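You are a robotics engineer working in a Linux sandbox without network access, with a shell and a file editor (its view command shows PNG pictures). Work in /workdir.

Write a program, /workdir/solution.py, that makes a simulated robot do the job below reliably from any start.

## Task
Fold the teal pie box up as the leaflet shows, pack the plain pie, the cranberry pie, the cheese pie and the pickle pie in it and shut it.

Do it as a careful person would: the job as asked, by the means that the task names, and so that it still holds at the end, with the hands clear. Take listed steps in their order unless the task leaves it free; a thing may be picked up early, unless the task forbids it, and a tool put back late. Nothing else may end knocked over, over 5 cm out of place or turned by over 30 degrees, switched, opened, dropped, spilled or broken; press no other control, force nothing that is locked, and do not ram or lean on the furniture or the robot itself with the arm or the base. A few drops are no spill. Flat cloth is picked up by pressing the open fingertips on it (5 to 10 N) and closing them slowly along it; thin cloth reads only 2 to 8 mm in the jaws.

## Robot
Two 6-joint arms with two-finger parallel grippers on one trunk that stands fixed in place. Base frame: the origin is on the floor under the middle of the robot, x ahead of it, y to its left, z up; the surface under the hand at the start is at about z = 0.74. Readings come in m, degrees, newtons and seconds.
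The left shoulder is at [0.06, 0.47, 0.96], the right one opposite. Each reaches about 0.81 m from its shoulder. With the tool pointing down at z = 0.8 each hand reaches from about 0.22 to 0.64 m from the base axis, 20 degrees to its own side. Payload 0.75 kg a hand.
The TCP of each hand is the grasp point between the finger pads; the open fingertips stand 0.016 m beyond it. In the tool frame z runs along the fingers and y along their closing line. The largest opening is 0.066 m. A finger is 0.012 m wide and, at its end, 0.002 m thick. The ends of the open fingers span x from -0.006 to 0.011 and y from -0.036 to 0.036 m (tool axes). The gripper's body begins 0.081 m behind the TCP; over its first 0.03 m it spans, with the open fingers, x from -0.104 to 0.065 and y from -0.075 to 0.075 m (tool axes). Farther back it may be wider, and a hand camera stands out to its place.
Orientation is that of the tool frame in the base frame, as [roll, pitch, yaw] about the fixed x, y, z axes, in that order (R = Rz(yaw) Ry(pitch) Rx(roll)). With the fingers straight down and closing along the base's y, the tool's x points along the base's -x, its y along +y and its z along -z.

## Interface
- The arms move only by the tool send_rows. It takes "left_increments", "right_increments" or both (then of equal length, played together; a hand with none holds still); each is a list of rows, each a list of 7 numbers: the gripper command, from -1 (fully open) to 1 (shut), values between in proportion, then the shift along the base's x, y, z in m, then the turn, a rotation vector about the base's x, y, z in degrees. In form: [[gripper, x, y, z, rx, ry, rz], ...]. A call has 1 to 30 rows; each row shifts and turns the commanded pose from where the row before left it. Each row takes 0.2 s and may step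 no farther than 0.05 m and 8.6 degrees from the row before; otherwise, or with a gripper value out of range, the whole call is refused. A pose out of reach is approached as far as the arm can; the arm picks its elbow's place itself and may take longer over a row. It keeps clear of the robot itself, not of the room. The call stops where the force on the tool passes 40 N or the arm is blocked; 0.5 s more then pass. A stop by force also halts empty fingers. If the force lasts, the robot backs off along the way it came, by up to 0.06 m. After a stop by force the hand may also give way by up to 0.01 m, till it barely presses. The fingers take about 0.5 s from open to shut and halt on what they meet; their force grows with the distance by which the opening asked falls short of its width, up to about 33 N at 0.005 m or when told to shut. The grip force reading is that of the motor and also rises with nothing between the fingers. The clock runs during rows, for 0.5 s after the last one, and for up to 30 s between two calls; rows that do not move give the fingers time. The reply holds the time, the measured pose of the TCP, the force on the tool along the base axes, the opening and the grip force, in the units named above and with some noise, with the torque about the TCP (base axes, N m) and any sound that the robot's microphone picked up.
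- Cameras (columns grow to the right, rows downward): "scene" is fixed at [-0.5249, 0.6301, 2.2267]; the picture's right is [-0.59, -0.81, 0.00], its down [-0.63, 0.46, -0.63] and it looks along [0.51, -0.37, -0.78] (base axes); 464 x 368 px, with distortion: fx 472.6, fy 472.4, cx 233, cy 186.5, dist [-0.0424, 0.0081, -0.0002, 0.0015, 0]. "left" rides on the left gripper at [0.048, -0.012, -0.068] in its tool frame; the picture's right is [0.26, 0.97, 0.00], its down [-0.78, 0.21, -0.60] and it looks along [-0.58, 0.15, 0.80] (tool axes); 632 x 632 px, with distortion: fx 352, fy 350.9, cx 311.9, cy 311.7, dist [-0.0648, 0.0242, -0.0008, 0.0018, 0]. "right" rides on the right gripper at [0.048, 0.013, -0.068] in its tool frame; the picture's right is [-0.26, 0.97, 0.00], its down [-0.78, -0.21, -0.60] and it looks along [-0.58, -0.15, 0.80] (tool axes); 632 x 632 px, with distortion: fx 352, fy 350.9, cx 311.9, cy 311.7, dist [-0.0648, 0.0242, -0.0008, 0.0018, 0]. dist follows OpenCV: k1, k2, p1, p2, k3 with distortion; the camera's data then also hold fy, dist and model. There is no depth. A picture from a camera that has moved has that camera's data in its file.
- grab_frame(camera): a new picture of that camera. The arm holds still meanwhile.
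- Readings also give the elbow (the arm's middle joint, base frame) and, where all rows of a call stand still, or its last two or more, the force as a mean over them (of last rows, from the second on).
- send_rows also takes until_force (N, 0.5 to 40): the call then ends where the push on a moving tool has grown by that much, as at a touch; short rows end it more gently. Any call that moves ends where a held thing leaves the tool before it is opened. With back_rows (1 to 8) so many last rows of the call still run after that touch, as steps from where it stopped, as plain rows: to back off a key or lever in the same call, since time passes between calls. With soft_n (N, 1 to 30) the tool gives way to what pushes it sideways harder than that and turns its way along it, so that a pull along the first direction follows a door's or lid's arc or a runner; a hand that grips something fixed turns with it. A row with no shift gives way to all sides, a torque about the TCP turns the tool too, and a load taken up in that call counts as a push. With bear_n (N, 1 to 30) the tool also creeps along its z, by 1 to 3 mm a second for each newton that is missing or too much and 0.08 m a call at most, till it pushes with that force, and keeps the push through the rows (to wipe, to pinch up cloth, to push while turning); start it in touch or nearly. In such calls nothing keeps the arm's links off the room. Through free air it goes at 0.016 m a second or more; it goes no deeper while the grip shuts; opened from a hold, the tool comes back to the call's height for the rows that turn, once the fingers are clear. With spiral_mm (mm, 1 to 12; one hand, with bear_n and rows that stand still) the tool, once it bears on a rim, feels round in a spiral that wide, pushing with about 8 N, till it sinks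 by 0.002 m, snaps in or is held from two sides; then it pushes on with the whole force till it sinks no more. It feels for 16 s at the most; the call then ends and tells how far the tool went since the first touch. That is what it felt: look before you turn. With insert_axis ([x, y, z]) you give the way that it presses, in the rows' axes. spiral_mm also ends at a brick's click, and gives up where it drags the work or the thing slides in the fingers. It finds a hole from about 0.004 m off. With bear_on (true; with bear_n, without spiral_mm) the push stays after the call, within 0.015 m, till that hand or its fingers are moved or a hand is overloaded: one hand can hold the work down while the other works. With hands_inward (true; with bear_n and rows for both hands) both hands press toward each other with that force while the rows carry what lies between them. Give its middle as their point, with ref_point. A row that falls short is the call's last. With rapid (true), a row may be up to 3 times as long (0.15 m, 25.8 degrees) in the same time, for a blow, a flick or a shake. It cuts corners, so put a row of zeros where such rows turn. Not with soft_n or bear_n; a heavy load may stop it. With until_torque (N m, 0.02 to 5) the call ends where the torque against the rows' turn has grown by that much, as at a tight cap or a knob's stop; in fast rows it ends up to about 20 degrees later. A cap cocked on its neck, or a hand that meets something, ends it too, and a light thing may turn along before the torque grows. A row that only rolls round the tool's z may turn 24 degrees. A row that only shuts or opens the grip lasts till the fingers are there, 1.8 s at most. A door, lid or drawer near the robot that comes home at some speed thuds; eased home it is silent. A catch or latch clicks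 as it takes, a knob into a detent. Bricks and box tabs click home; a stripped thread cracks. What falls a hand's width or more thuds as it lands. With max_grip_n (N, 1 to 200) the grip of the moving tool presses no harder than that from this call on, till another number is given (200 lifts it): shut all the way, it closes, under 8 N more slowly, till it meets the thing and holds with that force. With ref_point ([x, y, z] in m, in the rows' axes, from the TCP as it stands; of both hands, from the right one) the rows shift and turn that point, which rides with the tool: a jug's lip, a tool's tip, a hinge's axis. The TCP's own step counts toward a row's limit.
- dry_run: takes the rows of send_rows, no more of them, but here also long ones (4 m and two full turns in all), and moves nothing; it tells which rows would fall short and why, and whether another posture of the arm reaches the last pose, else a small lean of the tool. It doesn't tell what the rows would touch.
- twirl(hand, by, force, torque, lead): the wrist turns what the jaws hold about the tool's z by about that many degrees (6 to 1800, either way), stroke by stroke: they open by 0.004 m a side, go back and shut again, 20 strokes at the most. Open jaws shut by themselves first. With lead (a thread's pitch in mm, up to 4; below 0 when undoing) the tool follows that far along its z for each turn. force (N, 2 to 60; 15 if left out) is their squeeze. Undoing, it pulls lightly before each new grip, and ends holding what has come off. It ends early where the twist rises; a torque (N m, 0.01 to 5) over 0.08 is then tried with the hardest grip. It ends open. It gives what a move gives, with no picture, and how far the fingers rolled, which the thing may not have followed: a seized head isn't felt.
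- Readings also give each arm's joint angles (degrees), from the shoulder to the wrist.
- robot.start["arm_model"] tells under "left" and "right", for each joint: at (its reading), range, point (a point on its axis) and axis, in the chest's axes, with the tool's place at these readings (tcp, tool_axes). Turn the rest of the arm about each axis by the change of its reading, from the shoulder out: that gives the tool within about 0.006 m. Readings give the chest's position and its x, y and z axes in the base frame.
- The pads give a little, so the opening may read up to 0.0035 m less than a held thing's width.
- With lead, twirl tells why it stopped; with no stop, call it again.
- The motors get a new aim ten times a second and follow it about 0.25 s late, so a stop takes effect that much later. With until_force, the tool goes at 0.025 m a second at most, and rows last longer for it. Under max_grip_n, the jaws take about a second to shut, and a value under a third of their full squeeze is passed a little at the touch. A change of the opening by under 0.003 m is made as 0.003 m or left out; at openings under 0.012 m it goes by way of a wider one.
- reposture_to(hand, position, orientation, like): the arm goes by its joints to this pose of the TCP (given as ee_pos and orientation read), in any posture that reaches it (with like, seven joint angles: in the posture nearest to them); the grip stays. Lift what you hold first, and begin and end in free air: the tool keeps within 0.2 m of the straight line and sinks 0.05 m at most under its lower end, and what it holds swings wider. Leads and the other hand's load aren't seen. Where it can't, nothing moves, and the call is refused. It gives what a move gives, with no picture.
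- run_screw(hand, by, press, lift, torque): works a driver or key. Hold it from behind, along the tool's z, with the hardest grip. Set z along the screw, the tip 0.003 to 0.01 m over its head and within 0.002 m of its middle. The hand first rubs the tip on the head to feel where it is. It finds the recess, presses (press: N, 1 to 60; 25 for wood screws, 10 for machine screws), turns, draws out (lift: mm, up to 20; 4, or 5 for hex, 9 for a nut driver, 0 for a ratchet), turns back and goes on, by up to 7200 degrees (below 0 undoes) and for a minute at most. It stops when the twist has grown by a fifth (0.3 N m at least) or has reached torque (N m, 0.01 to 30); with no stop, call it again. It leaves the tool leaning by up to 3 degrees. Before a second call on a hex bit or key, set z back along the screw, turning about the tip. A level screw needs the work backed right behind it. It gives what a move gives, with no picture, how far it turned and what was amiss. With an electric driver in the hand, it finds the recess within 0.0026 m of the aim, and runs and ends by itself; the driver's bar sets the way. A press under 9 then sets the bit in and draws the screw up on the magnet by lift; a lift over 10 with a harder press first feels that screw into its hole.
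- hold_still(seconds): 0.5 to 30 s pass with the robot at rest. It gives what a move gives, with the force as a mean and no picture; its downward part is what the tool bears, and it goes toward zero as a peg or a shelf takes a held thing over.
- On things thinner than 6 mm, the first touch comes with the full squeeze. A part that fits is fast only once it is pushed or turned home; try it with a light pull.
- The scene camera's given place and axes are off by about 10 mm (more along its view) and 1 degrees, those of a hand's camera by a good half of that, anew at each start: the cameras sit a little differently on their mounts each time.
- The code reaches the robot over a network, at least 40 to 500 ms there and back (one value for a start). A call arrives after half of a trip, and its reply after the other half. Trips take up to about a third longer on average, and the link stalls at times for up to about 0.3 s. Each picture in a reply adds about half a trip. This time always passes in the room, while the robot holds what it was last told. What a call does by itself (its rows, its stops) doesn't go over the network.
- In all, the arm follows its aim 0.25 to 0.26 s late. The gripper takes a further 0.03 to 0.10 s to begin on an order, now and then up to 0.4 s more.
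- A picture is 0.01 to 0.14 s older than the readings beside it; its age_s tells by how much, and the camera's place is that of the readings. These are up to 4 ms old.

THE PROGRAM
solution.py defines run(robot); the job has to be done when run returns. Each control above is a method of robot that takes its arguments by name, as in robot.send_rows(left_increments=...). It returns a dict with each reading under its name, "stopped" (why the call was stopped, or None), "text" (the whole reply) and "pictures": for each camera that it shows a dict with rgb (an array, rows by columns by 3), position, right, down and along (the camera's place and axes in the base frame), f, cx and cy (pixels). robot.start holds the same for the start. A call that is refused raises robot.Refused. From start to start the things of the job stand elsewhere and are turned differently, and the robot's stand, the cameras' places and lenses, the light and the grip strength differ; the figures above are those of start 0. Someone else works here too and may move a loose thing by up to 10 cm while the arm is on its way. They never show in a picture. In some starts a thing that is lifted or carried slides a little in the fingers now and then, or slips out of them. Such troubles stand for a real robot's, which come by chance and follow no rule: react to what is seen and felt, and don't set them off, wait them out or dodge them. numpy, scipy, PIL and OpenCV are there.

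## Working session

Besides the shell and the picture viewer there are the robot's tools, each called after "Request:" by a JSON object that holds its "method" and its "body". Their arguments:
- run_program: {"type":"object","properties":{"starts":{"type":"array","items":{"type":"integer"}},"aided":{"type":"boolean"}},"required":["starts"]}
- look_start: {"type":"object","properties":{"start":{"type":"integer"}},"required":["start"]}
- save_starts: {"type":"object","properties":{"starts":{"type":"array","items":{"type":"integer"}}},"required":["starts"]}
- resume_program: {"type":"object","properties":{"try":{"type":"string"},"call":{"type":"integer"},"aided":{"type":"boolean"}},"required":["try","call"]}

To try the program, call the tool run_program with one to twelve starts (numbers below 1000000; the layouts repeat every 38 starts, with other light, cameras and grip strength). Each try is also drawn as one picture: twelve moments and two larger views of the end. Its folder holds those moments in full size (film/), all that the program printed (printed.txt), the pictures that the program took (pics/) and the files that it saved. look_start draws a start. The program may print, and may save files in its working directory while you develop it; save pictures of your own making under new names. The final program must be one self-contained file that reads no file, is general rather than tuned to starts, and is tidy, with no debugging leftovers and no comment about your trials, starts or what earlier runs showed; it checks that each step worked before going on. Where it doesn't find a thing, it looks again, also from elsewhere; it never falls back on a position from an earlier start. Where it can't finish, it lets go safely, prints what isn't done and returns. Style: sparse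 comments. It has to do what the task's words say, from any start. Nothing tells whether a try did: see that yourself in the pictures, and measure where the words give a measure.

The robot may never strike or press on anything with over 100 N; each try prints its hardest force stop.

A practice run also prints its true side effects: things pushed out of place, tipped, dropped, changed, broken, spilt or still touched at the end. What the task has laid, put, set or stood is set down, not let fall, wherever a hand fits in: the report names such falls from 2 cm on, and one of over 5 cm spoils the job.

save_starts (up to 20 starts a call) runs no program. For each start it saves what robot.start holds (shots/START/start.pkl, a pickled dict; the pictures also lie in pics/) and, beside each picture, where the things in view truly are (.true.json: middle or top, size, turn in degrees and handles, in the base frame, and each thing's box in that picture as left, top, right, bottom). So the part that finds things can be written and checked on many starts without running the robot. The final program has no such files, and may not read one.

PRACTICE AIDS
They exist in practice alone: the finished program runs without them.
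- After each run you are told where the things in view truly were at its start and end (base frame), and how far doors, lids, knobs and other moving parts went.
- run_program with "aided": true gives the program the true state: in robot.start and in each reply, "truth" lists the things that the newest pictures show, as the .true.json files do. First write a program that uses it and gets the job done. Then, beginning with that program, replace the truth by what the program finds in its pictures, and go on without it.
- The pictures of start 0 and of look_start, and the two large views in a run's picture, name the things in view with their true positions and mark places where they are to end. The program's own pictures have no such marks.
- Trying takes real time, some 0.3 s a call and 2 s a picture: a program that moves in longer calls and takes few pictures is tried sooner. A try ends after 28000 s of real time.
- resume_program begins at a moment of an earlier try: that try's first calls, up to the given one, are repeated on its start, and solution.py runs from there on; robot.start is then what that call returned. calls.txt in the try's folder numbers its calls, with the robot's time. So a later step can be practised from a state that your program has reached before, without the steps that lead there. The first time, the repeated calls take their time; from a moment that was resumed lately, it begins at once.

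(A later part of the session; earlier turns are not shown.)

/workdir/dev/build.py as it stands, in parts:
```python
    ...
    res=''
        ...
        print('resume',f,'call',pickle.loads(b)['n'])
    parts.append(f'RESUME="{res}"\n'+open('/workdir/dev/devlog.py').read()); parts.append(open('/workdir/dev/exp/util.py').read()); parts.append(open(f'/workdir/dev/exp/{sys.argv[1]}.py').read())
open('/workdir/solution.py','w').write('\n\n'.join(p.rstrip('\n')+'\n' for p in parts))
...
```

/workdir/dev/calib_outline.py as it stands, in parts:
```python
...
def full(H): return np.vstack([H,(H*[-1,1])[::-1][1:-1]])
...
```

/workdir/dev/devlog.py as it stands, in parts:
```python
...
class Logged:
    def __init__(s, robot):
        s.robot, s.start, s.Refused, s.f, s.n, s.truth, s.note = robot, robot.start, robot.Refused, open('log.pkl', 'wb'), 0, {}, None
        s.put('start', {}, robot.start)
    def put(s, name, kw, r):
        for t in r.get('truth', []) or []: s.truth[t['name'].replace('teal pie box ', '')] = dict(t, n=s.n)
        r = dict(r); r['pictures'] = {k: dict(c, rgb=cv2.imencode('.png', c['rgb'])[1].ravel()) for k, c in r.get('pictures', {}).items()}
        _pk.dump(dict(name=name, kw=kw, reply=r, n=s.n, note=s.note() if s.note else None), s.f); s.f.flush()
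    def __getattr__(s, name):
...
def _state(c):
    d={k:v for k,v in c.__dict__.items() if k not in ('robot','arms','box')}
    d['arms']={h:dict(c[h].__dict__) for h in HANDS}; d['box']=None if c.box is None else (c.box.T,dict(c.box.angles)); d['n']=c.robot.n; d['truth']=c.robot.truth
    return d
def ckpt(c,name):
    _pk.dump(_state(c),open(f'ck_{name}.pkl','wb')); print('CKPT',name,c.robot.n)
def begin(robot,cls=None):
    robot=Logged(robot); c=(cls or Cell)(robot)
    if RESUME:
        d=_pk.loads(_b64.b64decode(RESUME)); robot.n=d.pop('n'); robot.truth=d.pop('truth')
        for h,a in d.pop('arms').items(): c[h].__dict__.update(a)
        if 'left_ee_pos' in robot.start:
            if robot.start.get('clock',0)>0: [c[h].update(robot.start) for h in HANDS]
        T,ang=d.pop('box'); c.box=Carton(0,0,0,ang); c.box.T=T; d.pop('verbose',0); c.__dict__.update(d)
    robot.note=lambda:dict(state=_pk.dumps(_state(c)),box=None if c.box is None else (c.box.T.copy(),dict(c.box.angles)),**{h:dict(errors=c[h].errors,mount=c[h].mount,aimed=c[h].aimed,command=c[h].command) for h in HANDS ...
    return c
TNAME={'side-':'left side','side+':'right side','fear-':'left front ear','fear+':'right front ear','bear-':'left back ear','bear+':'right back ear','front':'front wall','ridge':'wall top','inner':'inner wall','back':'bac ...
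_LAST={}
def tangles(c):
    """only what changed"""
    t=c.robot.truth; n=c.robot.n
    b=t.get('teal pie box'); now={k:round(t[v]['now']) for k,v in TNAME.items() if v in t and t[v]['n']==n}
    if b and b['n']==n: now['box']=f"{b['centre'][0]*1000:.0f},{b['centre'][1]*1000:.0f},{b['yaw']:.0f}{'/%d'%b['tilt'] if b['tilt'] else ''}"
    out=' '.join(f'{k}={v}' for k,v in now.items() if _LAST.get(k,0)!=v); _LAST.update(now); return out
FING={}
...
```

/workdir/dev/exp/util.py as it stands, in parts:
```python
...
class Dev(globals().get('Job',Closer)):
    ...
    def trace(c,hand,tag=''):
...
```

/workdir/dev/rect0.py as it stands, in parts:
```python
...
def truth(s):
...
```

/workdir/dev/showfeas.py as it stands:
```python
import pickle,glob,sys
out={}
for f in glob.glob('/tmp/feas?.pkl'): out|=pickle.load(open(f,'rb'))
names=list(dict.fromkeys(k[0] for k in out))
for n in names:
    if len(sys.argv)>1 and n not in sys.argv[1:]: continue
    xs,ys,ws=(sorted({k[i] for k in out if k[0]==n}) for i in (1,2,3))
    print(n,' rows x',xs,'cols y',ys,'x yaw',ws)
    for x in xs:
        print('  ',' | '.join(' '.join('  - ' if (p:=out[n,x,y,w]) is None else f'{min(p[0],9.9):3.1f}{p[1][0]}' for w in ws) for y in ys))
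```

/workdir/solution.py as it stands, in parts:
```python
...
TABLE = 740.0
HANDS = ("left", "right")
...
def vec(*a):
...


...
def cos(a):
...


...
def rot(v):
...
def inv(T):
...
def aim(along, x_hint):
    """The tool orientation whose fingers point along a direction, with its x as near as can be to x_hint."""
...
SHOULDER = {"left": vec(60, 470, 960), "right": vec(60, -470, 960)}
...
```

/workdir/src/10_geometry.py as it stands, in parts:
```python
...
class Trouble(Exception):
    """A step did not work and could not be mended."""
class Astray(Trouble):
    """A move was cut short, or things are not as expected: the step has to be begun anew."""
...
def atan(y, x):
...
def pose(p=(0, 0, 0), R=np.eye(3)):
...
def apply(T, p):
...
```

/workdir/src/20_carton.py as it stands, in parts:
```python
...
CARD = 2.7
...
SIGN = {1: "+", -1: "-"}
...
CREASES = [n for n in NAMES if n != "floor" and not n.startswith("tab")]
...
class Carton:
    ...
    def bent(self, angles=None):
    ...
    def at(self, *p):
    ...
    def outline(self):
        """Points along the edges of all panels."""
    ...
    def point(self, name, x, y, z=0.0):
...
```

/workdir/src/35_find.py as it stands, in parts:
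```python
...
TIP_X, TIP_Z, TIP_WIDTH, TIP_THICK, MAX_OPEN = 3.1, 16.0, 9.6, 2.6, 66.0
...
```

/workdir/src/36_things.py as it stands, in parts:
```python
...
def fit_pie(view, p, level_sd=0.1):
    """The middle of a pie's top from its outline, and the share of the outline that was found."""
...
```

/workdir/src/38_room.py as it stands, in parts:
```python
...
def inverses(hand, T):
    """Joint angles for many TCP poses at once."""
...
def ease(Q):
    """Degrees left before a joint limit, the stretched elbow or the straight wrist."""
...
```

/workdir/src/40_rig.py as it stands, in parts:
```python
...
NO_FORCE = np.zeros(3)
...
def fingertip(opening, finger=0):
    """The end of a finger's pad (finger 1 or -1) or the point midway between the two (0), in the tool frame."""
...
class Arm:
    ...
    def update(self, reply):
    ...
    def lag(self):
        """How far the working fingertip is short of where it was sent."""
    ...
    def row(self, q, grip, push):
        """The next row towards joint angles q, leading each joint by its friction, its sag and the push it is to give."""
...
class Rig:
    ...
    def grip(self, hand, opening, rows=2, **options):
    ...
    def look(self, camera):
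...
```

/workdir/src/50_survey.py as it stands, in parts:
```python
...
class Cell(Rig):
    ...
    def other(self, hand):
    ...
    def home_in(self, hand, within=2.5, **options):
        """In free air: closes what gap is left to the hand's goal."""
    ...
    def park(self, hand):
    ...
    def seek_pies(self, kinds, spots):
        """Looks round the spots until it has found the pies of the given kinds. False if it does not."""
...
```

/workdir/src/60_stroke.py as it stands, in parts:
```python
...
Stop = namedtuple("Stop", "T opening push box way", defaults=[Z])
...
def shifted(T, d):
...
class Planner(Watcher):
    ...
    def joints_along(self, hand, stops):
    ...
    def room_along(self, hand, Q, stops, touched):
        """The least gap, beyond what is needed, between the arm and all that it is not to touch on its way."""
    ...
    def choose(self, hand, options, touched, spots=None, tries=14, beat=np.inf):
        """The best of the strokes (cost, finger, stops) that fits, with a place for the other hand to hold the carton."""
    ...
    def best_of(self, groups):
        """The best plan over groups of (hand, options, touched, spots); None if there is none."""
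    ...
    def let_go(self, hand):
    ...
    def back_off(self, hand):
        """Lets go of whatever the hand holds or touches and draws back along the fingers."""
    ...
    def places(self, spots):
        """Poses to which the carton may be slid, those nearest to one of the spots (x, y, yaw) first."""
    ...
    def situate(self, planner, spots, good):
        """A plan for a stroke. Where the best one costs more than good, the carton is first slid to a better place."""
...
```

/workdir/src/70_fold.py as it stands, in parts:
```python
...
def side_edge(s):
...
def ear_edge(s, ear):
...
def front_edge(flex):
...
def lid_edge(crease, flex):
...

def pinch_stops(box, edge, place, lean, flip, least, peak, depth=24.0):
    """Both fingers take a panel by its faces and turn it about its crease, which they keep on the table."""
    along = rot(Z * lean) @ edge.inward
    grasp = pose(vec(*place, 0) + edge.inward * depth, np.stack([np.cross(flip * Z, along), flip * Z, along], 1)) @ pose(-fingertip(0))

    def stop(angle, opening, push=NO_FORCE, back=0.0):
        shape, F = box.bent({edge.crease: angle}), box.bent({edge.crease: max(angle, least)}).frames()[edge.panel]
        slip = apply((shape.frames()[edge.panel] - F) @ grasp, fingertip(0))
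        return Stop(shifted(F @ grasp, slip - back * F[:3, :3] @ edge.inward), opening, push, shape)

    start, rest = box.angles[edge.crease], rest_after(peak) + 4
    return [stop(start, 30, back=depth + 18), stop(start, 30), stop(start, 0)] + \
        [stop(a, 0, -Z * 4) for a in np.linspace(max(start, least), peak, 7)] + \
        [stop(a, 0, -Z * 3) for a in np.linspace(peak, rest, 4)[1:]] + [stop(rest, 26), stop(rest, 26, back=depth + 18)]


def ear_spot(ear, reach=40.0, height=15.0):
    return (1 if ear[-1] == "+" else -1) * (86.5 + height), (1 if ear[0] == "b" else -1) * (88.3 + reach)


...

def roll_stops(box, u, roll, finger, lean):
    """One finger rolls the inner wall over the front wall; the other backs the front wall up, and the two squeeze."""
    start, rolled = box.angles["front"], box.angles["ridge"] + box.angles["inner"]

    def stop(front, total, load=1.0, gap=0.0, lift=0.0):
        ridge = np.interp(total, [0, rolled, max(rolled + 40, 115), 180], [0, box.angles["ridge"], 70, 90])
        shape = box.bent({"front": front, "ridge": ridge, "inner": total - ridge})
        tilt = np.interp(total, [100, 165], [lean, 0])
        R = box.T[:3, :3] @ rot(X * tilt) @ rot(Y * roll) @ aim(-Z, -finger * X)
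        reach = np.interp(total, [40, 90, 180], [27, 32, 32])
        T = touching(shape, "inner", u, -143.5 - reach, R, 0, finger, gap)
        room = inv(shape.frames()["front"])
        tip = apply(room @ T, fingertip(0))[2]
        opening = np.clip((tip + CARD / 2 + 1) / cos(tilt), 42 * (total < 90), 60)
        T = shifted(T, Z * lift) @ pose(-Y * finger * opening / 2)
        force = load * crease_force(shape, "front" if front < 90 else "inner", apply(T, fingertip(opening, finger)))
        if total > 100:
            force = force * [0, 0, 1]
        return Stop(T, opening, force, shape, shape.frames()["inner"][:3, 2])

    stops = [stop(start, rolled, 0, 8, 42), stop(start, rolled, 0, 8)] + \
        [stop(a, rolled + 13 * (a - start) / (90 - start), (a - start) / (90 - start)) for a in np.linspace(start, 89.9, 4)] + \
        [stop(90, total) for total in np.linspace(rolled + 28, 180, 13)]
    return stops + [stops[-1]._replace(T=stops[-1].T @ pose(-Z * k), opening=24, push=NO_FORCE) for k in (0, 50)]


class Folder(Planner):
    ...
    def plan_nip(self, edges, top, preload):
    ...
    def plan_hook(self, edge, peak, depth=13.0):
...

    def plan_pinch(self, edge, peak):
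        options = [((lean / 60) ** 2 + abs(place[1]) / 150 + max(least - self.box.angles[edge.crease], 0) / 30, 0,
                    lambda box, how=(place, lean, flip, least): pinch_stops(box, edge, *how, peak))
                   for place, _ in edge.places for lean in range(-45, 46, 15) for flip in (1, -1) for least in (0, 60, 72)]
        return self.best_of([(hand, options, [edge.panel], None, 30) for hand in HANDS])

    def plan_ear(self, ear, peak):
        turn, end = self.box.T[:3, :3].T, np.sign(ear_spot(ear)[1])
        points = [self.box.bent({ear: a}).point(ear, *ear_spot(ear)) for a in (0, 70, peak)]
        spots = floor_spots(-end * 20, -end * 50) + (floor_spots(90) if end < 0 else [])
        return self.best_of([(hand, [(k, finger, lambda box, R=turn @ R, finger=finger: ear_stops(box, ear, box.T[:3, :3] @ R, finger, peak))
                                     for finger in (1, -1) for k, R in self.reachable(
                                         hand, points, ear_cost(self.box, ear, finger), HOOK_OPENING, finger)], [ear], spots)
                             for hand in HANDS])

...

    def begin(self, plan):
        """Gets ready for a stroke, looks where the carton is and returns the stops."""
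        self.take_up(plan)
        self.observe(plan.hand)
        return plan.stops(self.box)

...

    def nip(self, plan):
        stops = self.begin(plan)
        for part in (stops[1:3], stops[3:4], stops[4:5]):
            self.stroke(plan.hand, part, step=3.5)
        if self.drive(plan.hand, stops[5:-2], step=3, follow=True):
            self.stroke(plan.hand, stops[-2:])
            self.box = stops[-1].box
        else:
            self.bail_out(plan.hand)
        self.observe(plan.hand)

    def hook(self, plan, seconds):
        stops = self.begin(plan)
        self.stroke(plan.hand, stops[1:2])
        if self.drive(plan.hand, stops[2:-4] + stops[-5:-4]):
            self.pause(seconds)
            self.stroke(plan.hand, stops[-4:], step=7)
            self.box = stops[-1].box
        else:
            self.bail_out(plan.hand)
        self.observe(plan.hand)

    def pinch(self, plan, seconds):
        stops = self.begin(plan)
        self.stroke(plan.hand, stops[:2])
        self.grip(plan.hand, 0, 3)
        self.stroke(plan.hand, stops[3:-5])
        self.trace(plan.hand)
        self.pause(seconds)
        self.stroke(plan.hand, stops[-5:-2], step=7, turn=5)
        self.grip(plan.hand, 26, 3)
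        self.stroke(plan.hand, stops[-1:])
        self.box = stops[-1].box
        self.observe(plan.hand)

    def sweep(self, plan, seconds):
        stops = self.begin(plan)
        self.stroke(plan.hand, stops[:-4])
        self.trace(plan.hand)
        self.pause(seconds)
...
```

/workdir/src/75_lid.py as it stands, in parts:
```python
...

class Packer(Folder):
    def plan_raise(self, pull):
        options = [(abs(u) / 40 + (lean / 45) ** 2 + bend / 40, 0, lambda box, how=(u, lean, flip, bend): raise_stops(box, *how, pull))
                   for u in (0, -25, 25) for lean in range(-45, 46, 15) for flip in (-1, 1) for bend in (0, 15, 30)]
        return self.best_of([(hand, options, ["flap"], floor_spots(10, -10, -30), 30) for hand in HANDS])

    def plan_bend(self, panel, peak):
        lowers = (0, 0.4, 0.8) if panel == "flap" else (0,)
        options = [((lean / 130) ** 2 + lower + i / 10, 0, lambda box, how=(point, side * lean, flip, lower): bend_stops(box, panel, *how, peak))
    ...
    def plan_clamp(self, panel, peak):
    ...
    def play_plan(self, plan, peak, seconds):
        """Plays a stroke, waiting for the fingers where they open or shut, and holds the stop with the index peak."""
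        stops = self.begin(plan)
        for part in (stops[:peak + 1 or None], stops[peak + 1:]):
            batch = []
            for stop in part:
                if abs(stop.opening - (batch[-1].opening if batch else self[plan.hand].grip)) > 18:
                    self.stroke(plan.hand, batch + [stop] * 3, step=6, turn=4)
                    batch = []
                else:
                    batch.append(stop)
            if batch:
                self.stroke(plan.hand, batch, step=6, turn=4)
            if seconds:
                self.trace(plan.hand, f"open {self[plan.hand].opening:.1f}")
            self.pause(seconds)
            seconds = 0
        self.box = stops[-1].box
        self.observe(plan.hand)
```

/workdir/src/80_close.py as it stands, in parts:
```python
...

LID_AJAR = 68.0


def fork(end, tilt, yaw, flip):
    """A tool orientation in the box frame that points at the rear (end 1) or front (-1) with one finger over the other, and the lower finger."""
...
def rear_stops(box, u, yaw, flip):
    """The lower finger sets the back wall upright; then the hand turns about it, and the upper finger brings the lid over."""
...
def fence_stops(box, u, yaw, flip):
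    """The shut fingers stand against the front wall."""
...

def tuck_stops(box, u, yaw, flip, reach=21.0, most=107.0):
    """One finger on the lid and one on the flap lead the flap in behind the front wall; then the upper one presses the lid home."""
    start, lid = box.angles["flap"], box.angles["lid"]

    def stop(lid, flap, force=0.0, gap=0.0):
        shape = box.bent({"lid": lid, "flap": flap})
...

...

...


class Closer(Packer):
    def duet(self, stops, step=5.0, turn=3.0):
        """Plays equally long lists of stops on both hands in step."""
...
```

```bash
cd /workdir && python3 - <<'E'
s=open('src/70_fold.py').read()
# drop the side pinch
i=s.index('def pinch_stops'); j=s.index('def ear_spot'); s=s[:i]+s[j:]
i=s.index('    def plan_pinch'); j=s.index('    def plan_ear'); s=s[:i]+s[j:]
s=s.replace('''def roll_stops(box, u, roll, finger, lean):
    """One finger rolls the inner wall over the front wall; the other backs the front wall up, and the two squeeze."""
''','''def roll_stops(box, u, roll, finger, lean):
    """One finger rolls the inner wall over the front wall; the other backs the front wall up, and the two squeeze low down."""
''')
s=s.replace('''    stops = [stop(start, rolled, 0, 8, 42), stop(start, rolled, 0, 8)] + \\
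        [stop(a, rolled + 13 * (a - start) / (90 - start), (a - start) / (90 - start)) for a in np.linspace(start, 89.9, 4)] + \\
        [stop(90, total) for total in np.linspace(rolled + 28, 180, 13)]
    return stops + [stops[-1]._replace(T=stops[-1].T @ pose(-Z * k), opening=24, push=NO_FORCE) for k in (0, 50)]
''','''    def squeeze(y, z, opening, total):
        R = box.T[:3, :3] @ rot(Y * roll) @ aim(-Z, -finger * X)
        shape = box.bent({"front": 90, "ridge": 81, "inner": total - 81})
        return Stop(pose(box.at(u, y, z) - R @ fingertip(0), R), opening, NO_FORCE, shape)

    start = min(start, 80)
    return [stop(start, rolled, 0, 8, 42), stop(start, rolled, 0, 8)] + \\
        [stop(a, rolled + 13 * (a - start) / (90 - start), (a - start) / (90 - start)) for a in np.linspace(start, 89.9, 4)] + \\
        [stop(90, total) for total in np.linspace(min(rolled + 28, 140), 147, 10)] + \\
        [squeeze(*s) for s in ((-80, 9, 27, 150), (-84, 10, 18, 165), (-88, 12, 9, 175), (-88, 12, 0, 179), (-88, 12, 24, 179), (-88, 65, 24, 179))]
''')
i=s.index('    def begin(self, plan):')
s=s[:i]+'''    def nip(self, plan):
        stops = self.begin(plan)
        for part in (stops[1:3], stops[3:4], stops[4:5]):
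            self.stroke(plan.hand, part, step=3.5)
        if self.drive(plan.hand, stops[5:-2], step=3, follow=True):
            self.stroke(plan.hand, stops[-2:])
            self.box = stops[-1].box
        return plan.hand

    def hook(self, plan, seconds):
        stops = self.begin(plan)
        self.stroke(plan.hand, stops[1:2])
        if self.drive(plan.hand, stops[2:-4] + stops[-5:-4]):
            self.pause(seconds)
            self.stroke(plan.hand, stops[-4:], step=7)
            self.box = stops[-1].box
        return plan.hand

    def sweep(self, plan, seconds):
        stops = self.begin(plan)
        self.stroke(plan.hand, stops[:-4])
        self.pause(seconds)
        self.stroke(plan.hand, stops[-4:], step=7)
        self.box = stops[-1].box
        return plan.hand

    def roll(self, plan):
        stops, arm = self.begin(plan), self[plan.hand]
        self.stroke(plan.hand, stops[:2])
        for stop in stops[2:-3]:
            self.stroke(plan.hand, [stop], step=3)
            if arm.lag[2] < -7:
                self.stroke(plan.hand, [Stop(shifted(arm.T, self.box.way(0, -y, z)), 42, NO_FORCE, None)
                                        for y, z in ((0, 0), (10, 25), (30, 55))])
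                return plan.hand
        self.stroke(plan.hand, stops[-3:-2] * 5 + stops[-2:-1] * 3 + stops[-1:])
        self.box = stops[-1].box
        return plan.hand
'''
open('src/70_fold.py','w').write(s)

s=open('src/75_lid.py').read()
s=s.replace("class Packer(Folder):","class LidFolder(Folder):")
s=s.replace('''            if seconds:
                self.trace(plan.hand, f"open {self[plan.hand].opening:.1f}")
''','').replace('''        self.box = stops[-1].box
        self.observe(plan.hand)''','''        self.box = stops[-1].box
        return plan.hand''')
open('src/75_lid.py','w').write(s)

open('src/77_pies.py','w').write('''# ---------------------------------------------------------------- the pies

PIE_FORCE, FULL_FORCE, PIE_WIDTH = 4.0, 200.0, 2 * PIE_RADIUS
PACKED_TOP = CARD + PIE_HEIGHT
SLOTS = [vec(x, y, PACKED_TOP) for y in (38, -34) for x in (36, -36)]


def pie_grasp(top, heading, tilt):
    """The tool's pose with upright pads on the sides of a pie."""
    R = rot(Z * heading) @ rot(Y * tilt) @ aim(-Z, X)
    return pose(top - Z * 14 - R @ vec(TIP_X, 0, TIP_Z - 7.5), R)


def carry_stops(box, source, target, tilt, headings):
    """Above the pie, round it, shut; up, across and down; open and away."""
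    way = np.linspace(source, target, 7)
    P = box.outline()
    below = P[np.linalg.norm(P[:, None, :2] - np.linspace(source, target, 30)[:, :2], axis=-1).min(1) < 60, 2]
    level = max(below.max(initial=0), PIE_TOP + 5) + 16 + PIE_HEIGHT
    first, last = pie_grasp(source, headings[0], tilt), pie_grasp(target, headings[1], tilt)
    across = [pie_grasp(vec(*p[:2], level), heading, tilt) for p, heading in zip(way, np.linspace(*headings, 7))]
    return [Stop(T, opening, NO_FORCE, box) for T, opening in [
        (shifted(first, Z * 55), MAX_OPEN), (first, MAX_OPEN), (shifted(first, Z * 12), PIE_WIDTH), *((T, PIE_WIDTH) for T in across),
        (shifted(last, Z * 25), PIE_WIDTH), (last, PIE_WIDTH + 9), (shifted(last, Z * 30), PIE_WIDTH + 9),
        (shifted(last, Z * 70), PIE_WIDTH + 9)]]


class Packer(LidFolder):
    def pie_grasps(self, hand, top, tilt, opening):
        """The headings, best first with their costs, from which a hand gets at a pie."""
        headings, found = np.arange(-180, 180, 15.0), []
        ends = np.array([pie_grasp(top, heading, tilt) for heading in headings])
        room = np.minimum(*(ease(inverses(hand, pose(Z * z) @ ends) - self[hand].errors[:6]) for z in (0, 70)))
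        for heading, T, slack in zip(headings[room > 3], ends[room > 3], room[room > 3]):
            stops = [Stop(shifted(T, Z * z), opening, NO_FORCE, self.box) for z in (0, 25)]
            Q = self.joints_along(hand, stops)
            gap = -1 if Q is None else self.room_along(hand, Q, stops, ["floor"])
            if gap >= 0:
                found.append((6 / slack + 3 / (gap + 2), heading))
        return sorted(found)[:5]

    def plan_carry(self, kind, slot):
        source, groups = self.pies.pop(kind), []
        for hand in HANDS:
            options = []
            for tilt in range(-42, 43, 7):
                picks = self.pie_grasps(hand, source, tilt, MAX_OPEN)
                options += [(a + b + (tilt / 45) ** 2 + abs(end - start) / 400, 0,
                             lambda box, how=(tilt, (start, end)): carry_stops(box, self.pies.get(kind, source), box.at(*slot), *how))
                            for b, heading in (self.pie_grasps(hand, self.box.at(*slot), tilt, PIE_WIDTH + 9) if picks else ())
                            for a, start in picks for end in (heading - 360, heading, heading + 360) if abs(end - start) < 200]
            groups.append((hand, options, ["floor"], None, 6))
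        plan = self.best_of(groups)
        self.pies[kind] = source
        return plan

    def carry(self, plan, kind, slot):
        """Takes a pie where it is seen and sets it down in its slot."""
        hand, arm = plan.hand, self[plan.hand]
        self.take_up(plan)
        top, share = fit_pie(self.look(hand), self.pies[kind], 3.0)
        if share < 0.4 or np.linalg.norm(top - self.pies[kind]) > 16:
            raise Astray(f"the {kind} pie is not where it was")
        self.pies[kind] = top
        stops = plan.stops(self.box)
        self.stroke(hand, [stops[1]._replace(T=shifted(stops[1].T, Z * 28))])
        self.home_in(hand, 1.5)
        self.stroke(hand, stops[1:2], step=4)
        self.grip(hand, 0, 8, max_grip_n=PIE_FORCE)
        held = apply(inv(arm.T), top)
        shut = [stop._replace(opening=0) for stop in stops]
        for part, step in ((shut[2:3], 4), (shut[3:-4], 12)):
            if abs(arm.opening - PIE_WIDTH) > 7:
                raise Astray(f"the {kind} pie is not in the fingers")
            self.stroke(hand, part, step=step, turn=4, carrying=True)
            self.pies[kind] = apply(arm.T, held)
        view = self.look(hand)
        top, share = fit_pie(view, self.pies[kind], 4.0)
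        held = apply(inv(arm.T), top) if share > 0.3 else held
        self.observe(hand, view)
        down = pose(self.box.at(*slot) - stops[-3].T[:3, :3] @ held, stops[-3].T[:3, :3])
        self.stroke(hand, [Stop(shifted(down, Z * 14), 0, NO_FORCE, None)], carrying=True)
        self.home_in(hand, 1.5, carrying=True)
        self.stroke(hand, [Stop(down, 0, NO_FORCE, None)], step=2.5, carrying=True)
        self.pies[kind] = self.box.at(*slot)
        self.grip(hand, PIE_WIDTH + 9, 3)
        self.stroke(hand, [Stop(shifted(down, Z * z), PIE_WIDTH + 9, NO_FORCE, None) for z in (30, 70)])
        self.grip(hand, MAX_OPEN, 2, max_grip_n=FULL_FORCE)
''')

s=open('src/80_close.py').read()
i=s.index('def tuck_stops'); j=s.index('class Closer')
s=s[:i]+'''def horn_stops(box, u, yaw, flip):
    """The back of the shut fingers pushes the flap's edge in over the front wall and leads it down like a shoehorn."""
    def stop(tilt, y, force, z=58.0):
        R, low = fork(-1, tilt, yaw, flip)
        return Stop(box.T @ pose(vec(u, y, z) - R @ fingertip(2 * TIP_THICK, -low), R), 0, box.way(0, force, 0), box)

    return [stop(32, -140, 0, 62)] + [stop(*row[:3]) for row in SHUTTING] + [stop(42, -150, 0, 90)]


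def press_stops(box, u, yaw, flip):
    """The rear hand turns on about its lower finger, so that the upper one presses the lid down; the last three stops leave it."""
    def stop(tilt, forward, down, y=93.0, z=36.0):
        R, low = fork(1, tilt, yaw * tilt / 70, flip)
        shape = box.bent({"back": 90, "lid": np.interp(tilt, [8, 31], [90, LID_AJAR]), "flap": 90})
        return Stop(box.T @ pose(vec(u, y, z) - R @ fingertip(MAX_OPEN, low), R), MAX_OPEN, box.way(0, -forward, -down), shape)

    return [stop(tilt, force + 1, down) for _, _, force, tilt, down in SHUTTING] + \\
        [stop(10, 0, 0, 98, 40), stop(14, 0, 0, 110, 70), stop(25, 0, 0, 135, 115)]


'''+s[j:]
s=s.replace('''LID_AJAR = 68.0
''','''LID_AJAR = 70.0
# The front hand's tilt, place and push; the rear hand's tilt and downward push.
SHUTTING = ((30, -115, 0, 29, 3), (30, -100, 1.5, 29, 3), (30, -90, 3, 29, 3), (34, -82, 4.5, 29, 4), (40, -76, 6, 29, 5),
            (42, -75, 6, 29, 6), (42, -75, 6, 26, 8), (42, -75, 6, 23, 10), (42, -76, 6, 20, 12), (42, -78, 6, 17, 12),
            (42, -86, 3, 15, 11), (42, -110, 0, 14, 10), (42, -130, 0, 10, 12), (42, -130, 0, 8, 15))
''')
s+='''
    def plan_shut(self):
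        """Plans for the rear and the front hand, with the joint cost in the first; None if either has none."""
        ajar = {"back": 90, "lid": LID_AJAR}
        hows = [(abs(u) / 30 + (yaw / 20) ** 2, (u, yaw, flip)) for u in (0, -20, 20) for yaw in range(-20, 21, 10) for flip in (-1, 1)]
        rear, front = HANDS[::1 if cos(self.box.yaw) > 0 else -1]
        pushes = self.choose(rear, [(k, -how[2], lambda box, how=how: rear_stops(box, *how) + press_stops(box, *how)) for k, how in hows],
                             ["back", "lid"], tries=30)
        guides = self.choose(front, [(k, 0, lambda box, how=how: fence_stops(box, *how) + horn_stops(box.bent(ajar | {"flap": 90}), *how))
                                     for k, how in hows], ["front", "ridge", "inner", "flap", "lid"], tries=30)
        return pushes and guides and pushes._replace(cost=(pushes.cost + guides.cost) / 2, hold=guides)

    def shut(self, plan):
        """Brings the lid over with its wings inside the sides, tucks the flap in and presses the lid home."""
        rear, front, count = plan.hand, plan.hold.hand, len(SHUTTING)
        self.take_up(plan._replace(hold=None))
        self.observe(rear)
        pushes = plan.stops(self.box)[:-count - 3]
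        fence = self.begin(plan.hold)[:3]
        self.stroke(front, fence)
        self.duet({rear: pushes, front: [fence[-1]._replace(push=-0.8 * stop.push * [1, 1, 0]) for stop in pushes]})
        self.box = self.box.bent({"back": 90, "lid": LID_AJAR})
        guides = plan.hold.stops(self.box)[3:]
        self.stroke(front, [fence[1], guides[0]])
        self.observe(front)
        guides, pushes = plan.hold.stops(self.box)[4:], plan.stops(self.box)[-count - 3:]
        extra, turn = np.zeros((2, 3)), self.box.T[:3, :3]
        for push, guide in zip(pushes[:count], guides):
            self.duet({hand: [stop._replace(T=shifted(stop.T, turn @ e))] for hand, stop, e in zip((rear, front), (push, guide), extra)}, 4)
            lags = np.array([self[rear].lag, self[front].lag]) @ turn - extra
            lags[1, 1] -= lags[0, 1]
            extra = np.clip(extra + 0.6 * lags * [0, 1, 1], [[0, -9, -12], [0, -5, -5]], [[0, 5, 5], [0, 12, 12]])
        self.pause(20)
        self.duet({rear: pushes[count:], front: guides[-1:] * 3})
        self.box = self.box.bent({"lid": 90, "flap": 90})
        return front
'''
open('src/80_close.py','w').write(s)

open('src/90_job.py','w').write('''# ---------------------------------------------------------------- the job

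# Places (x, y, yaw) at which the arms get at the carton well.
NEAR_SIDE, FAR_SIDE, MIDDLE = [(405, 60, 24), (415, 30, -24)], [(335, 60, 24), (335, 20, -24)], [(355, 45, 3)]
LID_RANGE = {"back": (0, 95), "lid": (0, 100)}


class Job(Closer):
    def recover(self, doubts):
        """Draws the hands back and finds the carton anew."""
        for _ in range(3):
            try:
                for hand in sorted(HANDS, key=lambda h: h in self.holding):
                    self.back_off(hand)
                hand = min(HANDS, key=lambda h: np.linalg.norm(SHOULDER[h] - self.box.T[:3, 3]))
                self.park(self.other(hand))
                return self.inspect(hand, doubts, 2)
            except Astray as error:
                last = error
        raise Trouble(last)

    def work(self, what, done, doubts, stroke, tries=6):
        """Makes strokes, looking at the result of each, until a step is seen to be done."""
        for attempt in range(tries + 1):
            if done(self.box.angles):
                return
            if attempt == tries:
                raise Trouble(what)
            try:
                hand = stroke(self.box.angles, attempt)
                self.back_off(hand)
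                self.inspect(hand, doubts)
                self.wary = True
            except Astray:
                self.recover(doubts)
                self.wary = False

    def edge_height(self, edge):
        return self.box.point(edge.panel, *edge.places[0][0])[2] - TABLE - CARD / 2

    def fold_side(self, s):
        name, spots = "side" + SIGN[s], FAR_SIDE if s * cos(self.box.yaw) > 0 else NEAR_SIDE
        ears = [ear_edge(s, ear) for ear in ("fear", "bear")]

        def stroke(angles, attempt):
            if angles[name] < 3.5:
                return self.nip(self.situate(lambda: self.plan_nip(ears, 42, min(12 + attempt, 15)), spots, 1.4))
            peak = 147 if angles[name] < 70 else np.clip(147 + 1.4 * (90 - angles[name]), 150, 158)
            return self.hook(self.situate(lambda: self.plan_hook(side_edge(s), peak), spots, 2.0), 30)

        self.work(f"the {name} wall is not up", lambda a: a[name] > 84, {name: (0, 108)} | {e.panel: (-60, 45) for e in ears}, stroke, 8)

    def fold_ear(self, ear):
        self.work(f"the {ear} ear is not in", lambda a: a[ear] > 68, {ear: (-60, 105)},
                  lambda _, attempt: self.sweep(self.situate(lambda: self.plan_ear(ear, min(134 + 4 * attempt, 146)), MIDDLE, 1.2), 8))

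    def fold_front(self):
        def stroke(angles, attempt):
            if self.edge_height(front_edge(0)) < 6:
                return self.nip(self.situate(lambda: self.plan_nip([front_edge(26)], 20, min(7 + attempt, 11)), MIDDLE, 1.2))
            if angles["front"] < 35:
                return self.hook(self.situate(lambda: self.plan_hook(front_edge(7), 90), MIDDLE, 1.2), 3)
            return self.roll(self.situate(self.plan_roll, MIDDLE, 0.9))

        self.work("the front wall is not locked", lambda a: a["front"] > 83 and a["ridge"] + a["inner"] > 168,
                  {"front": (0, 99), "ridge": (0, 99), "inner": (0, 108)}, stroke, 9)

    def raise_lid(self):
        edge = lid_edge("lid", {"back": 11, "flap": 5})

        def stroke(angles, attempt):
            if self.edge_height(edge) < 24:
                return self.nip(self.situate(lambda: self.plan_nip([edge], min(30 + 3 * attempt, 39), 8), MIDDLE, 1.0))
            return self.play_plan(self.situate(lambda: self.plan_raise(min(6 + attempt, 10)), MIDDLE, 1.3), -6, 30)

        self.work("the back wall is not up", lambda a: a["back"] > 33, LID_RANGE | {"flap": (-30, 45)}, stroke)

    def fold_hem(self, panel, enough, bend):
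        def stroke(angles, attempt):
            if angles[panel] < 58 or panel == "flap":
                return self.play_plan(self.situate(lambda: self.plan_bend(panel, bend + 2 * attempt), MIDDLE, 1.4), -6, 3)
            return self.play_plan(self.situate(lambda: self.plan_clamp(panel, min(160 + 2 * attempt, 168)), MIDDLE, 1.4), -3, 10)

        self.work(f"the lid's {panel} is not folded in", lambda a: a[panel] > enough, LID_RANGE | {panel: (-15, 120)}, stroke)

    def packed(self, kind):
        return np.abs(apply(inv(self.box.T), self.pies[kind])[:2]).max() < 47

    def plan_packing(self):
        """A plan for the first pie, if there is one for each of them and for the lid after that."""
        before, plans = dict(self.pies), [self.plan_shut()]
        for kind, slot in zip(PIES, self.slots()):
            if plans[-1]:
                plans.append(self.plan_carry(kind, slot))
                self.pies[kind] = self.box.at(*slot)
        self.pies = before
        return plans[-1] and max(plans, key=lambda plan: plan.cost)

    def slots(self):
        shoulder = min(SHOULDER.values(), key=lambda p: np.linalg.norm(p - self.pies[PIES[-1]]))
        return sorted(SLOTS, key=lambda slot: -np.linalg.norm(self.box.at(*slot) - shoulder))

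    def pack(self, kind, slot):
        for _ in range(4):
            source = self.pies[kind]
            try:
                plan = self.plan_carry(kind, slot)
                if plan is None:
                    break
                self.carry(plan, kind, slot)
                top, share = fit_pie(self.look(plan.hand), self.pies[kind])
                self.pies[kind] = top
                if share > 0.3 and self.packed(kind):
                    return
            except Astray:
                for hand in HANDS:
                    self.back_off(hand)
            if not self.seek_pies([kind], [self.pies[kind], source, (source + self.box.at(*slot)) / 2]):
                break
            if self.packed(kind):
                return
        raise Trouble(f"the {kind} pie is not packed")

    def pack_pies(self):
        for hand in HANDS:
            self.let_go(hand)
        self.situate(self.plan_packing, MIDDLE, 1.8)
        for kind, slot in zip(PIES, self.slots()):
            self.pack(kind, slot)

    def shut_lid(self):
        def stroke(angles, attempt):
            plan = self.plan_shut()
            if plan is None:
                raise Trouble("no way to reach the lid")
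            return self.shut(plan)

        self.work("the lid is not shut", lambda a: a["back"] + a["lid"] > 177, {"back": (30, 96), "lid": (10, 99), "flap": (30, 100)}, stroke, 3)

    def steps(self):
        far = lambda: 1 if cos(self.box.yaw) > 0 else -1
        return [
            ("finding the things", self.survey),
            ("folding up the sides", lambda: [self.fold_side(s * far()) for s in (1, -1)]),
            ("folding in the front ears", lambda: [self.fold_ear("fear" + n) for n in SIGN.values()]),
            ("locking the front wall", self.fold_front),
            ("folding in the back ears", lambda: [self.fold_ear("bear" + n) for n in SIGN.values()]),
            ("raising the back wall", self.raise_lid),
            ("folding the wings", lambda: [self.fold_hem("wing" + n, 89, 124) for n in SIGN.values()]),
            ("folding the flap", lambda: self.fold_hem("flap", 48, 106)),
            ("packing the pies", self.pack_pies),
            ("shutting the lid", self.shut_lid),
        ]

    def withdraw(self):
        for act in (self.back_off, self.park):
            for hand in sorted(HANDS, key=lambda h: h in self.holding):
                try:
                    act(hand)
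                except Trouble as error:
                    print(f"The {hand} hand is not clear: {error}")


def run(robot):
    job = Job(robot)
    steps = job.steps()
    for index, (_, step) in enumerate(steps):
        try:
            step()
        except (Trouble, robot.Refused) as error:
            print(f"Stopped: {error}. Not done: {', '.join(name for name, _ in steps[index:])}.")
            break
    else:
        print("The box is folded, packed and shut.")
    if job.box is not None:
        job.withdraw()
''')

open('dev/exp/util.py','w').write('''import time as _t, traceback as _tb
def lagof(c,h): return inv(c.box.T)[:3,:3]@c[h].lag
I=lambda v:np.round(v).astype(int).tolist()
def desc(c,plan):
    if plan is None: return print('no plan')
    s=plan.stops(c.box); T=inv(c.box.T)@s[1].T; Q=c.joints_along(plan.hand,s); hold=plan.hold
    print(f'PLAN {plan.cost:.2f} {plan.hand[0]}{plan.finger:+d} at {I(T[:3,3])} z {I(T[:3,2]*100)} y {I(T[:3,1]*100)} ease {-1 if Q is None else ease(Q).min():.0f}', '' if hold is None else f'hold {I(hold[:2,3])}')
def truths(c):
    t=c.robot.truth; return {k:t[n]['now'] for k,n in TNAME.items() if n in t and t[n]['n']==c.robot.n}
class Dev(Job):
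    verbose=False
    def say(c,*a): print(c.robot.n,*a,flush=True)
    def inspect(c,hand,doubts,least=1):
        n=c.robot.n; c.robot.tag=('inspect',doubts)
        try: super().inspect(hand,doubts,least)
        finally: c.robot.tag=None
        t=truths(c); a=c.box.angles
        c.say('SEE',hand[0],I(c.box.T[:2,3]),round(c.box.yaw),' '.join(f'{k}={a[k]:.0f}/{t.get(k,np.nan):.0f}'+'!'*(abs(a[k]-t.get(k,a[k]))>4.5) for k in CREASES if k in doubts or abs(a[k]-t.get(k,a[k]))>4.5),'||',tangles(c,doubts))
    def observe(c,hand,view=None):
        T=c.box.T; c.robot.tag=('observe',)
        try: super().observe(hand,view)
        finally: c.robot.tag=None
        d=inv(T)@c.box.T
        if np.linalg.norm(d[:2,3])>4 or abs(d[1,0])>0.035: c.say('  moved',hand[0],d[:2,3],round(atan(d[1,0],d[0,0]),1),tangles(c))
    def pause(c,s):
        if s:
            h=next((h for h in HANDS if h in c.holding),None) or 'left'; w=c.other(h); c.look('scene'); c.say('  peak',tangles(c),'lag',lagof(c,w))
        super().pause(s)
    def drive(c,hand,stops,**k):
        ok=super().drive(hand,stops,**k)
        if not ok or k.get('follow'): c.look('scene'); c.say('  drive',ok,'lag',lagof(c,hand),tangles(c))
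        return ok
    def take_up(c,plan): print(c.robot.n,end=' '); desc(c,plan); super().take_up(plan)
    def recover(c,doubts): c.say('RECOVER',_tb.format_exc().splitlines()[-1][:150]); super().recover(doubts)
    def slide_box(c,T): c.say('SLIDE to',I(T[:2,3]),round(atan(T[1,0],T[0,0]))); return super().slide_box(T)
    def work(c,what,*a):
        c.say('==',what); super().work(what,*a)
    def carry(c,plan,kind,slot):
        p=lambda:I(np.array(c.robot.truth[kind+' pie']['centre'])*1000) if kind+' pie' in c.robot.truth else None
        c.say('CARRY',kind,I(c.pies[kind]),p())
        try: super().carry(plan,kind,slot)
        except Astray as e: c.say('  astray',e); raise
def tr(c,cam,tag=''):
    c.look(cam); print(c.robot.n,tag,'||',tangles(c))
def job(robot,first=0,last=99):
    t0=_t.time(); c=begin(robot,Dev)
    for i,(name,step) in enumerate(c.steps()):
        if first<=i<=last:
            try: step()
            except Exception as e:
                c.say('FAILED',name,repr(e)); 
                if not isinstance(e,Trouble): _tb.print_exc(file=__import__('sys').stdout)
                break
            ckpt(c,f's{i}')
    else: c.say('DONE')
    c.withdraw(); c.look('scene'); _LAST.clear(); c.say('END',tangles(c),f'real {_t.time()-t0:.0f}')
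    return c
''')
open('dev/exp/full.py','w').write('def run(robot): job(robot)\n')
s=open('dev/devlog.py').read()
s=s.replace("s.truth, s.note = robot, robot.start, robot.Refused, open('log.pkl', 'wb'), 0, {}, None","s.truth, s.note, s.tag = robot, robot.start, robot.Refused, open('log.pkl', 'wb'), 0, {}, None, None")
s=s.replace("n=s.n, note=","n=s.n, tag=s.tag, note=")
s=s.replace("if k not in ('robot','arms','box')}","if k not in ('robot','arms','box','last_views')}")
s=s.replace("def tangles(c):","def tangles(c,skip=()):").replace("if _LAST.get(k,0)!=v)","if _LAST.get(k,0)!=v and k not in skip)")
s=s.replace("d.pop('verbose',0); c.__dict__.update(d)","d.pop('verbose',0); d.pop('fixtures',0); c.__dict__.update(d); [c.look(h) for h in HANDS if hasattr(robot.robot,'grab_frame')]")
s=s.replace("print('CKPT',name,c.robot.n)","print(c.robot.n,'CKPT',name)")
s=s.replace("cv2.imencode('.png', c['rgb'])","cv2.imencode('.png', c['rgb'], [cv2.IMWRITE_PNG_COMPRESSION,1])")
open('dev/devlog.py','w').write(s)
E
python3 dev/build.py full; df -h /workdir | tail -1; du -sh runs; cat /tmp/feas?.txt | tr '\n' ' '; python3 dev/showfeas.py hook+2 fear+ fhook bear- lnip raise bw- bw+ cw- cw+ flap
```

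```text
/dev/vda        252G  2.9G   79G   4% /
1.1G	runs
nip- 0.38 hook- 1.28 hook-2 1.87 fear- 0.46 fnip 0.35 roll 0.83 bear+ 0.46 raise 0.45 bw+ 0.28 cw+ 0.25 nip+ 0.92 hook+ 3.26 hook+2 3.05 fear+ 0.43 flap 4.98 raise  rows x [300, 350, 400] cols y [-200, -140, -80] x yaw [-25, 0, 25]
     -    -    -  | 2.6l   -    -  | 1.7l 2.3l   - 
     -    -    -  | 2.9l   -    -  | 1.7l   -    - 
     -    -    -  |   -    -    -  | 1.9l   -    - 
bw+  rows x [300, 350, 400] cols y [-200, -140, -80] x yaw [-25, 0, 25]
     -    -  0.9l |   -  1.0l 0.7l |   -  0.8l 0.7l
     -    -  1.4l |   -    -  0.9l |   -  2.0l 0.7l
     -    -    -  |   -    -  0.9l |   -    -  0.9l
cw+  rows x [300, 350, 400] cols y [-200, -140, -80] x yaw [-25, 0, 25]
     -  0.7l 0.5l |   -  0.6l 0.4l |   -  0.6l 0.4l
     -  0.9l 0.5l |   -  0.7l 0.5l |   -  0.7l 0.5l
     -    -  0.5l |   -  1.3l 0.6l |   -  0.8l 0.5l
hook+2  rows x [300, 350, 400] cols y [-200, -140, -80] x yaw [-25, 0, 25]
   1.8r 2.6r 2.7l | 1.5r 2.0r 2.3l | 1.6r 1.9r 1.9l
   2.8r 3.2r 3.1r | 1.8r 2.4r 2.3l | 1.7r 2.3r 1.9l
     -  4.3r 4.8r | 2.2r 3.4r 3.0l | 1.9r 3.3r 2.2l
fear+  rows x [300, 350, 400] cols y [-200, -140, -80] x yaw [-25, 0, 25]
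   1.2r 1.0r 1.0r | 1.1r 0.9r 0.9r | 1.0r 0.8r 0.9r
   1.3r 1.1r 1.2r | 1.1r 0.9r 1.0r | 0.9r 0.9r 1.1r
   2.0r 1.2r 1.3r | 1.1r 1.0r 1.3r | 0.9r 1.0r 1.4r
```

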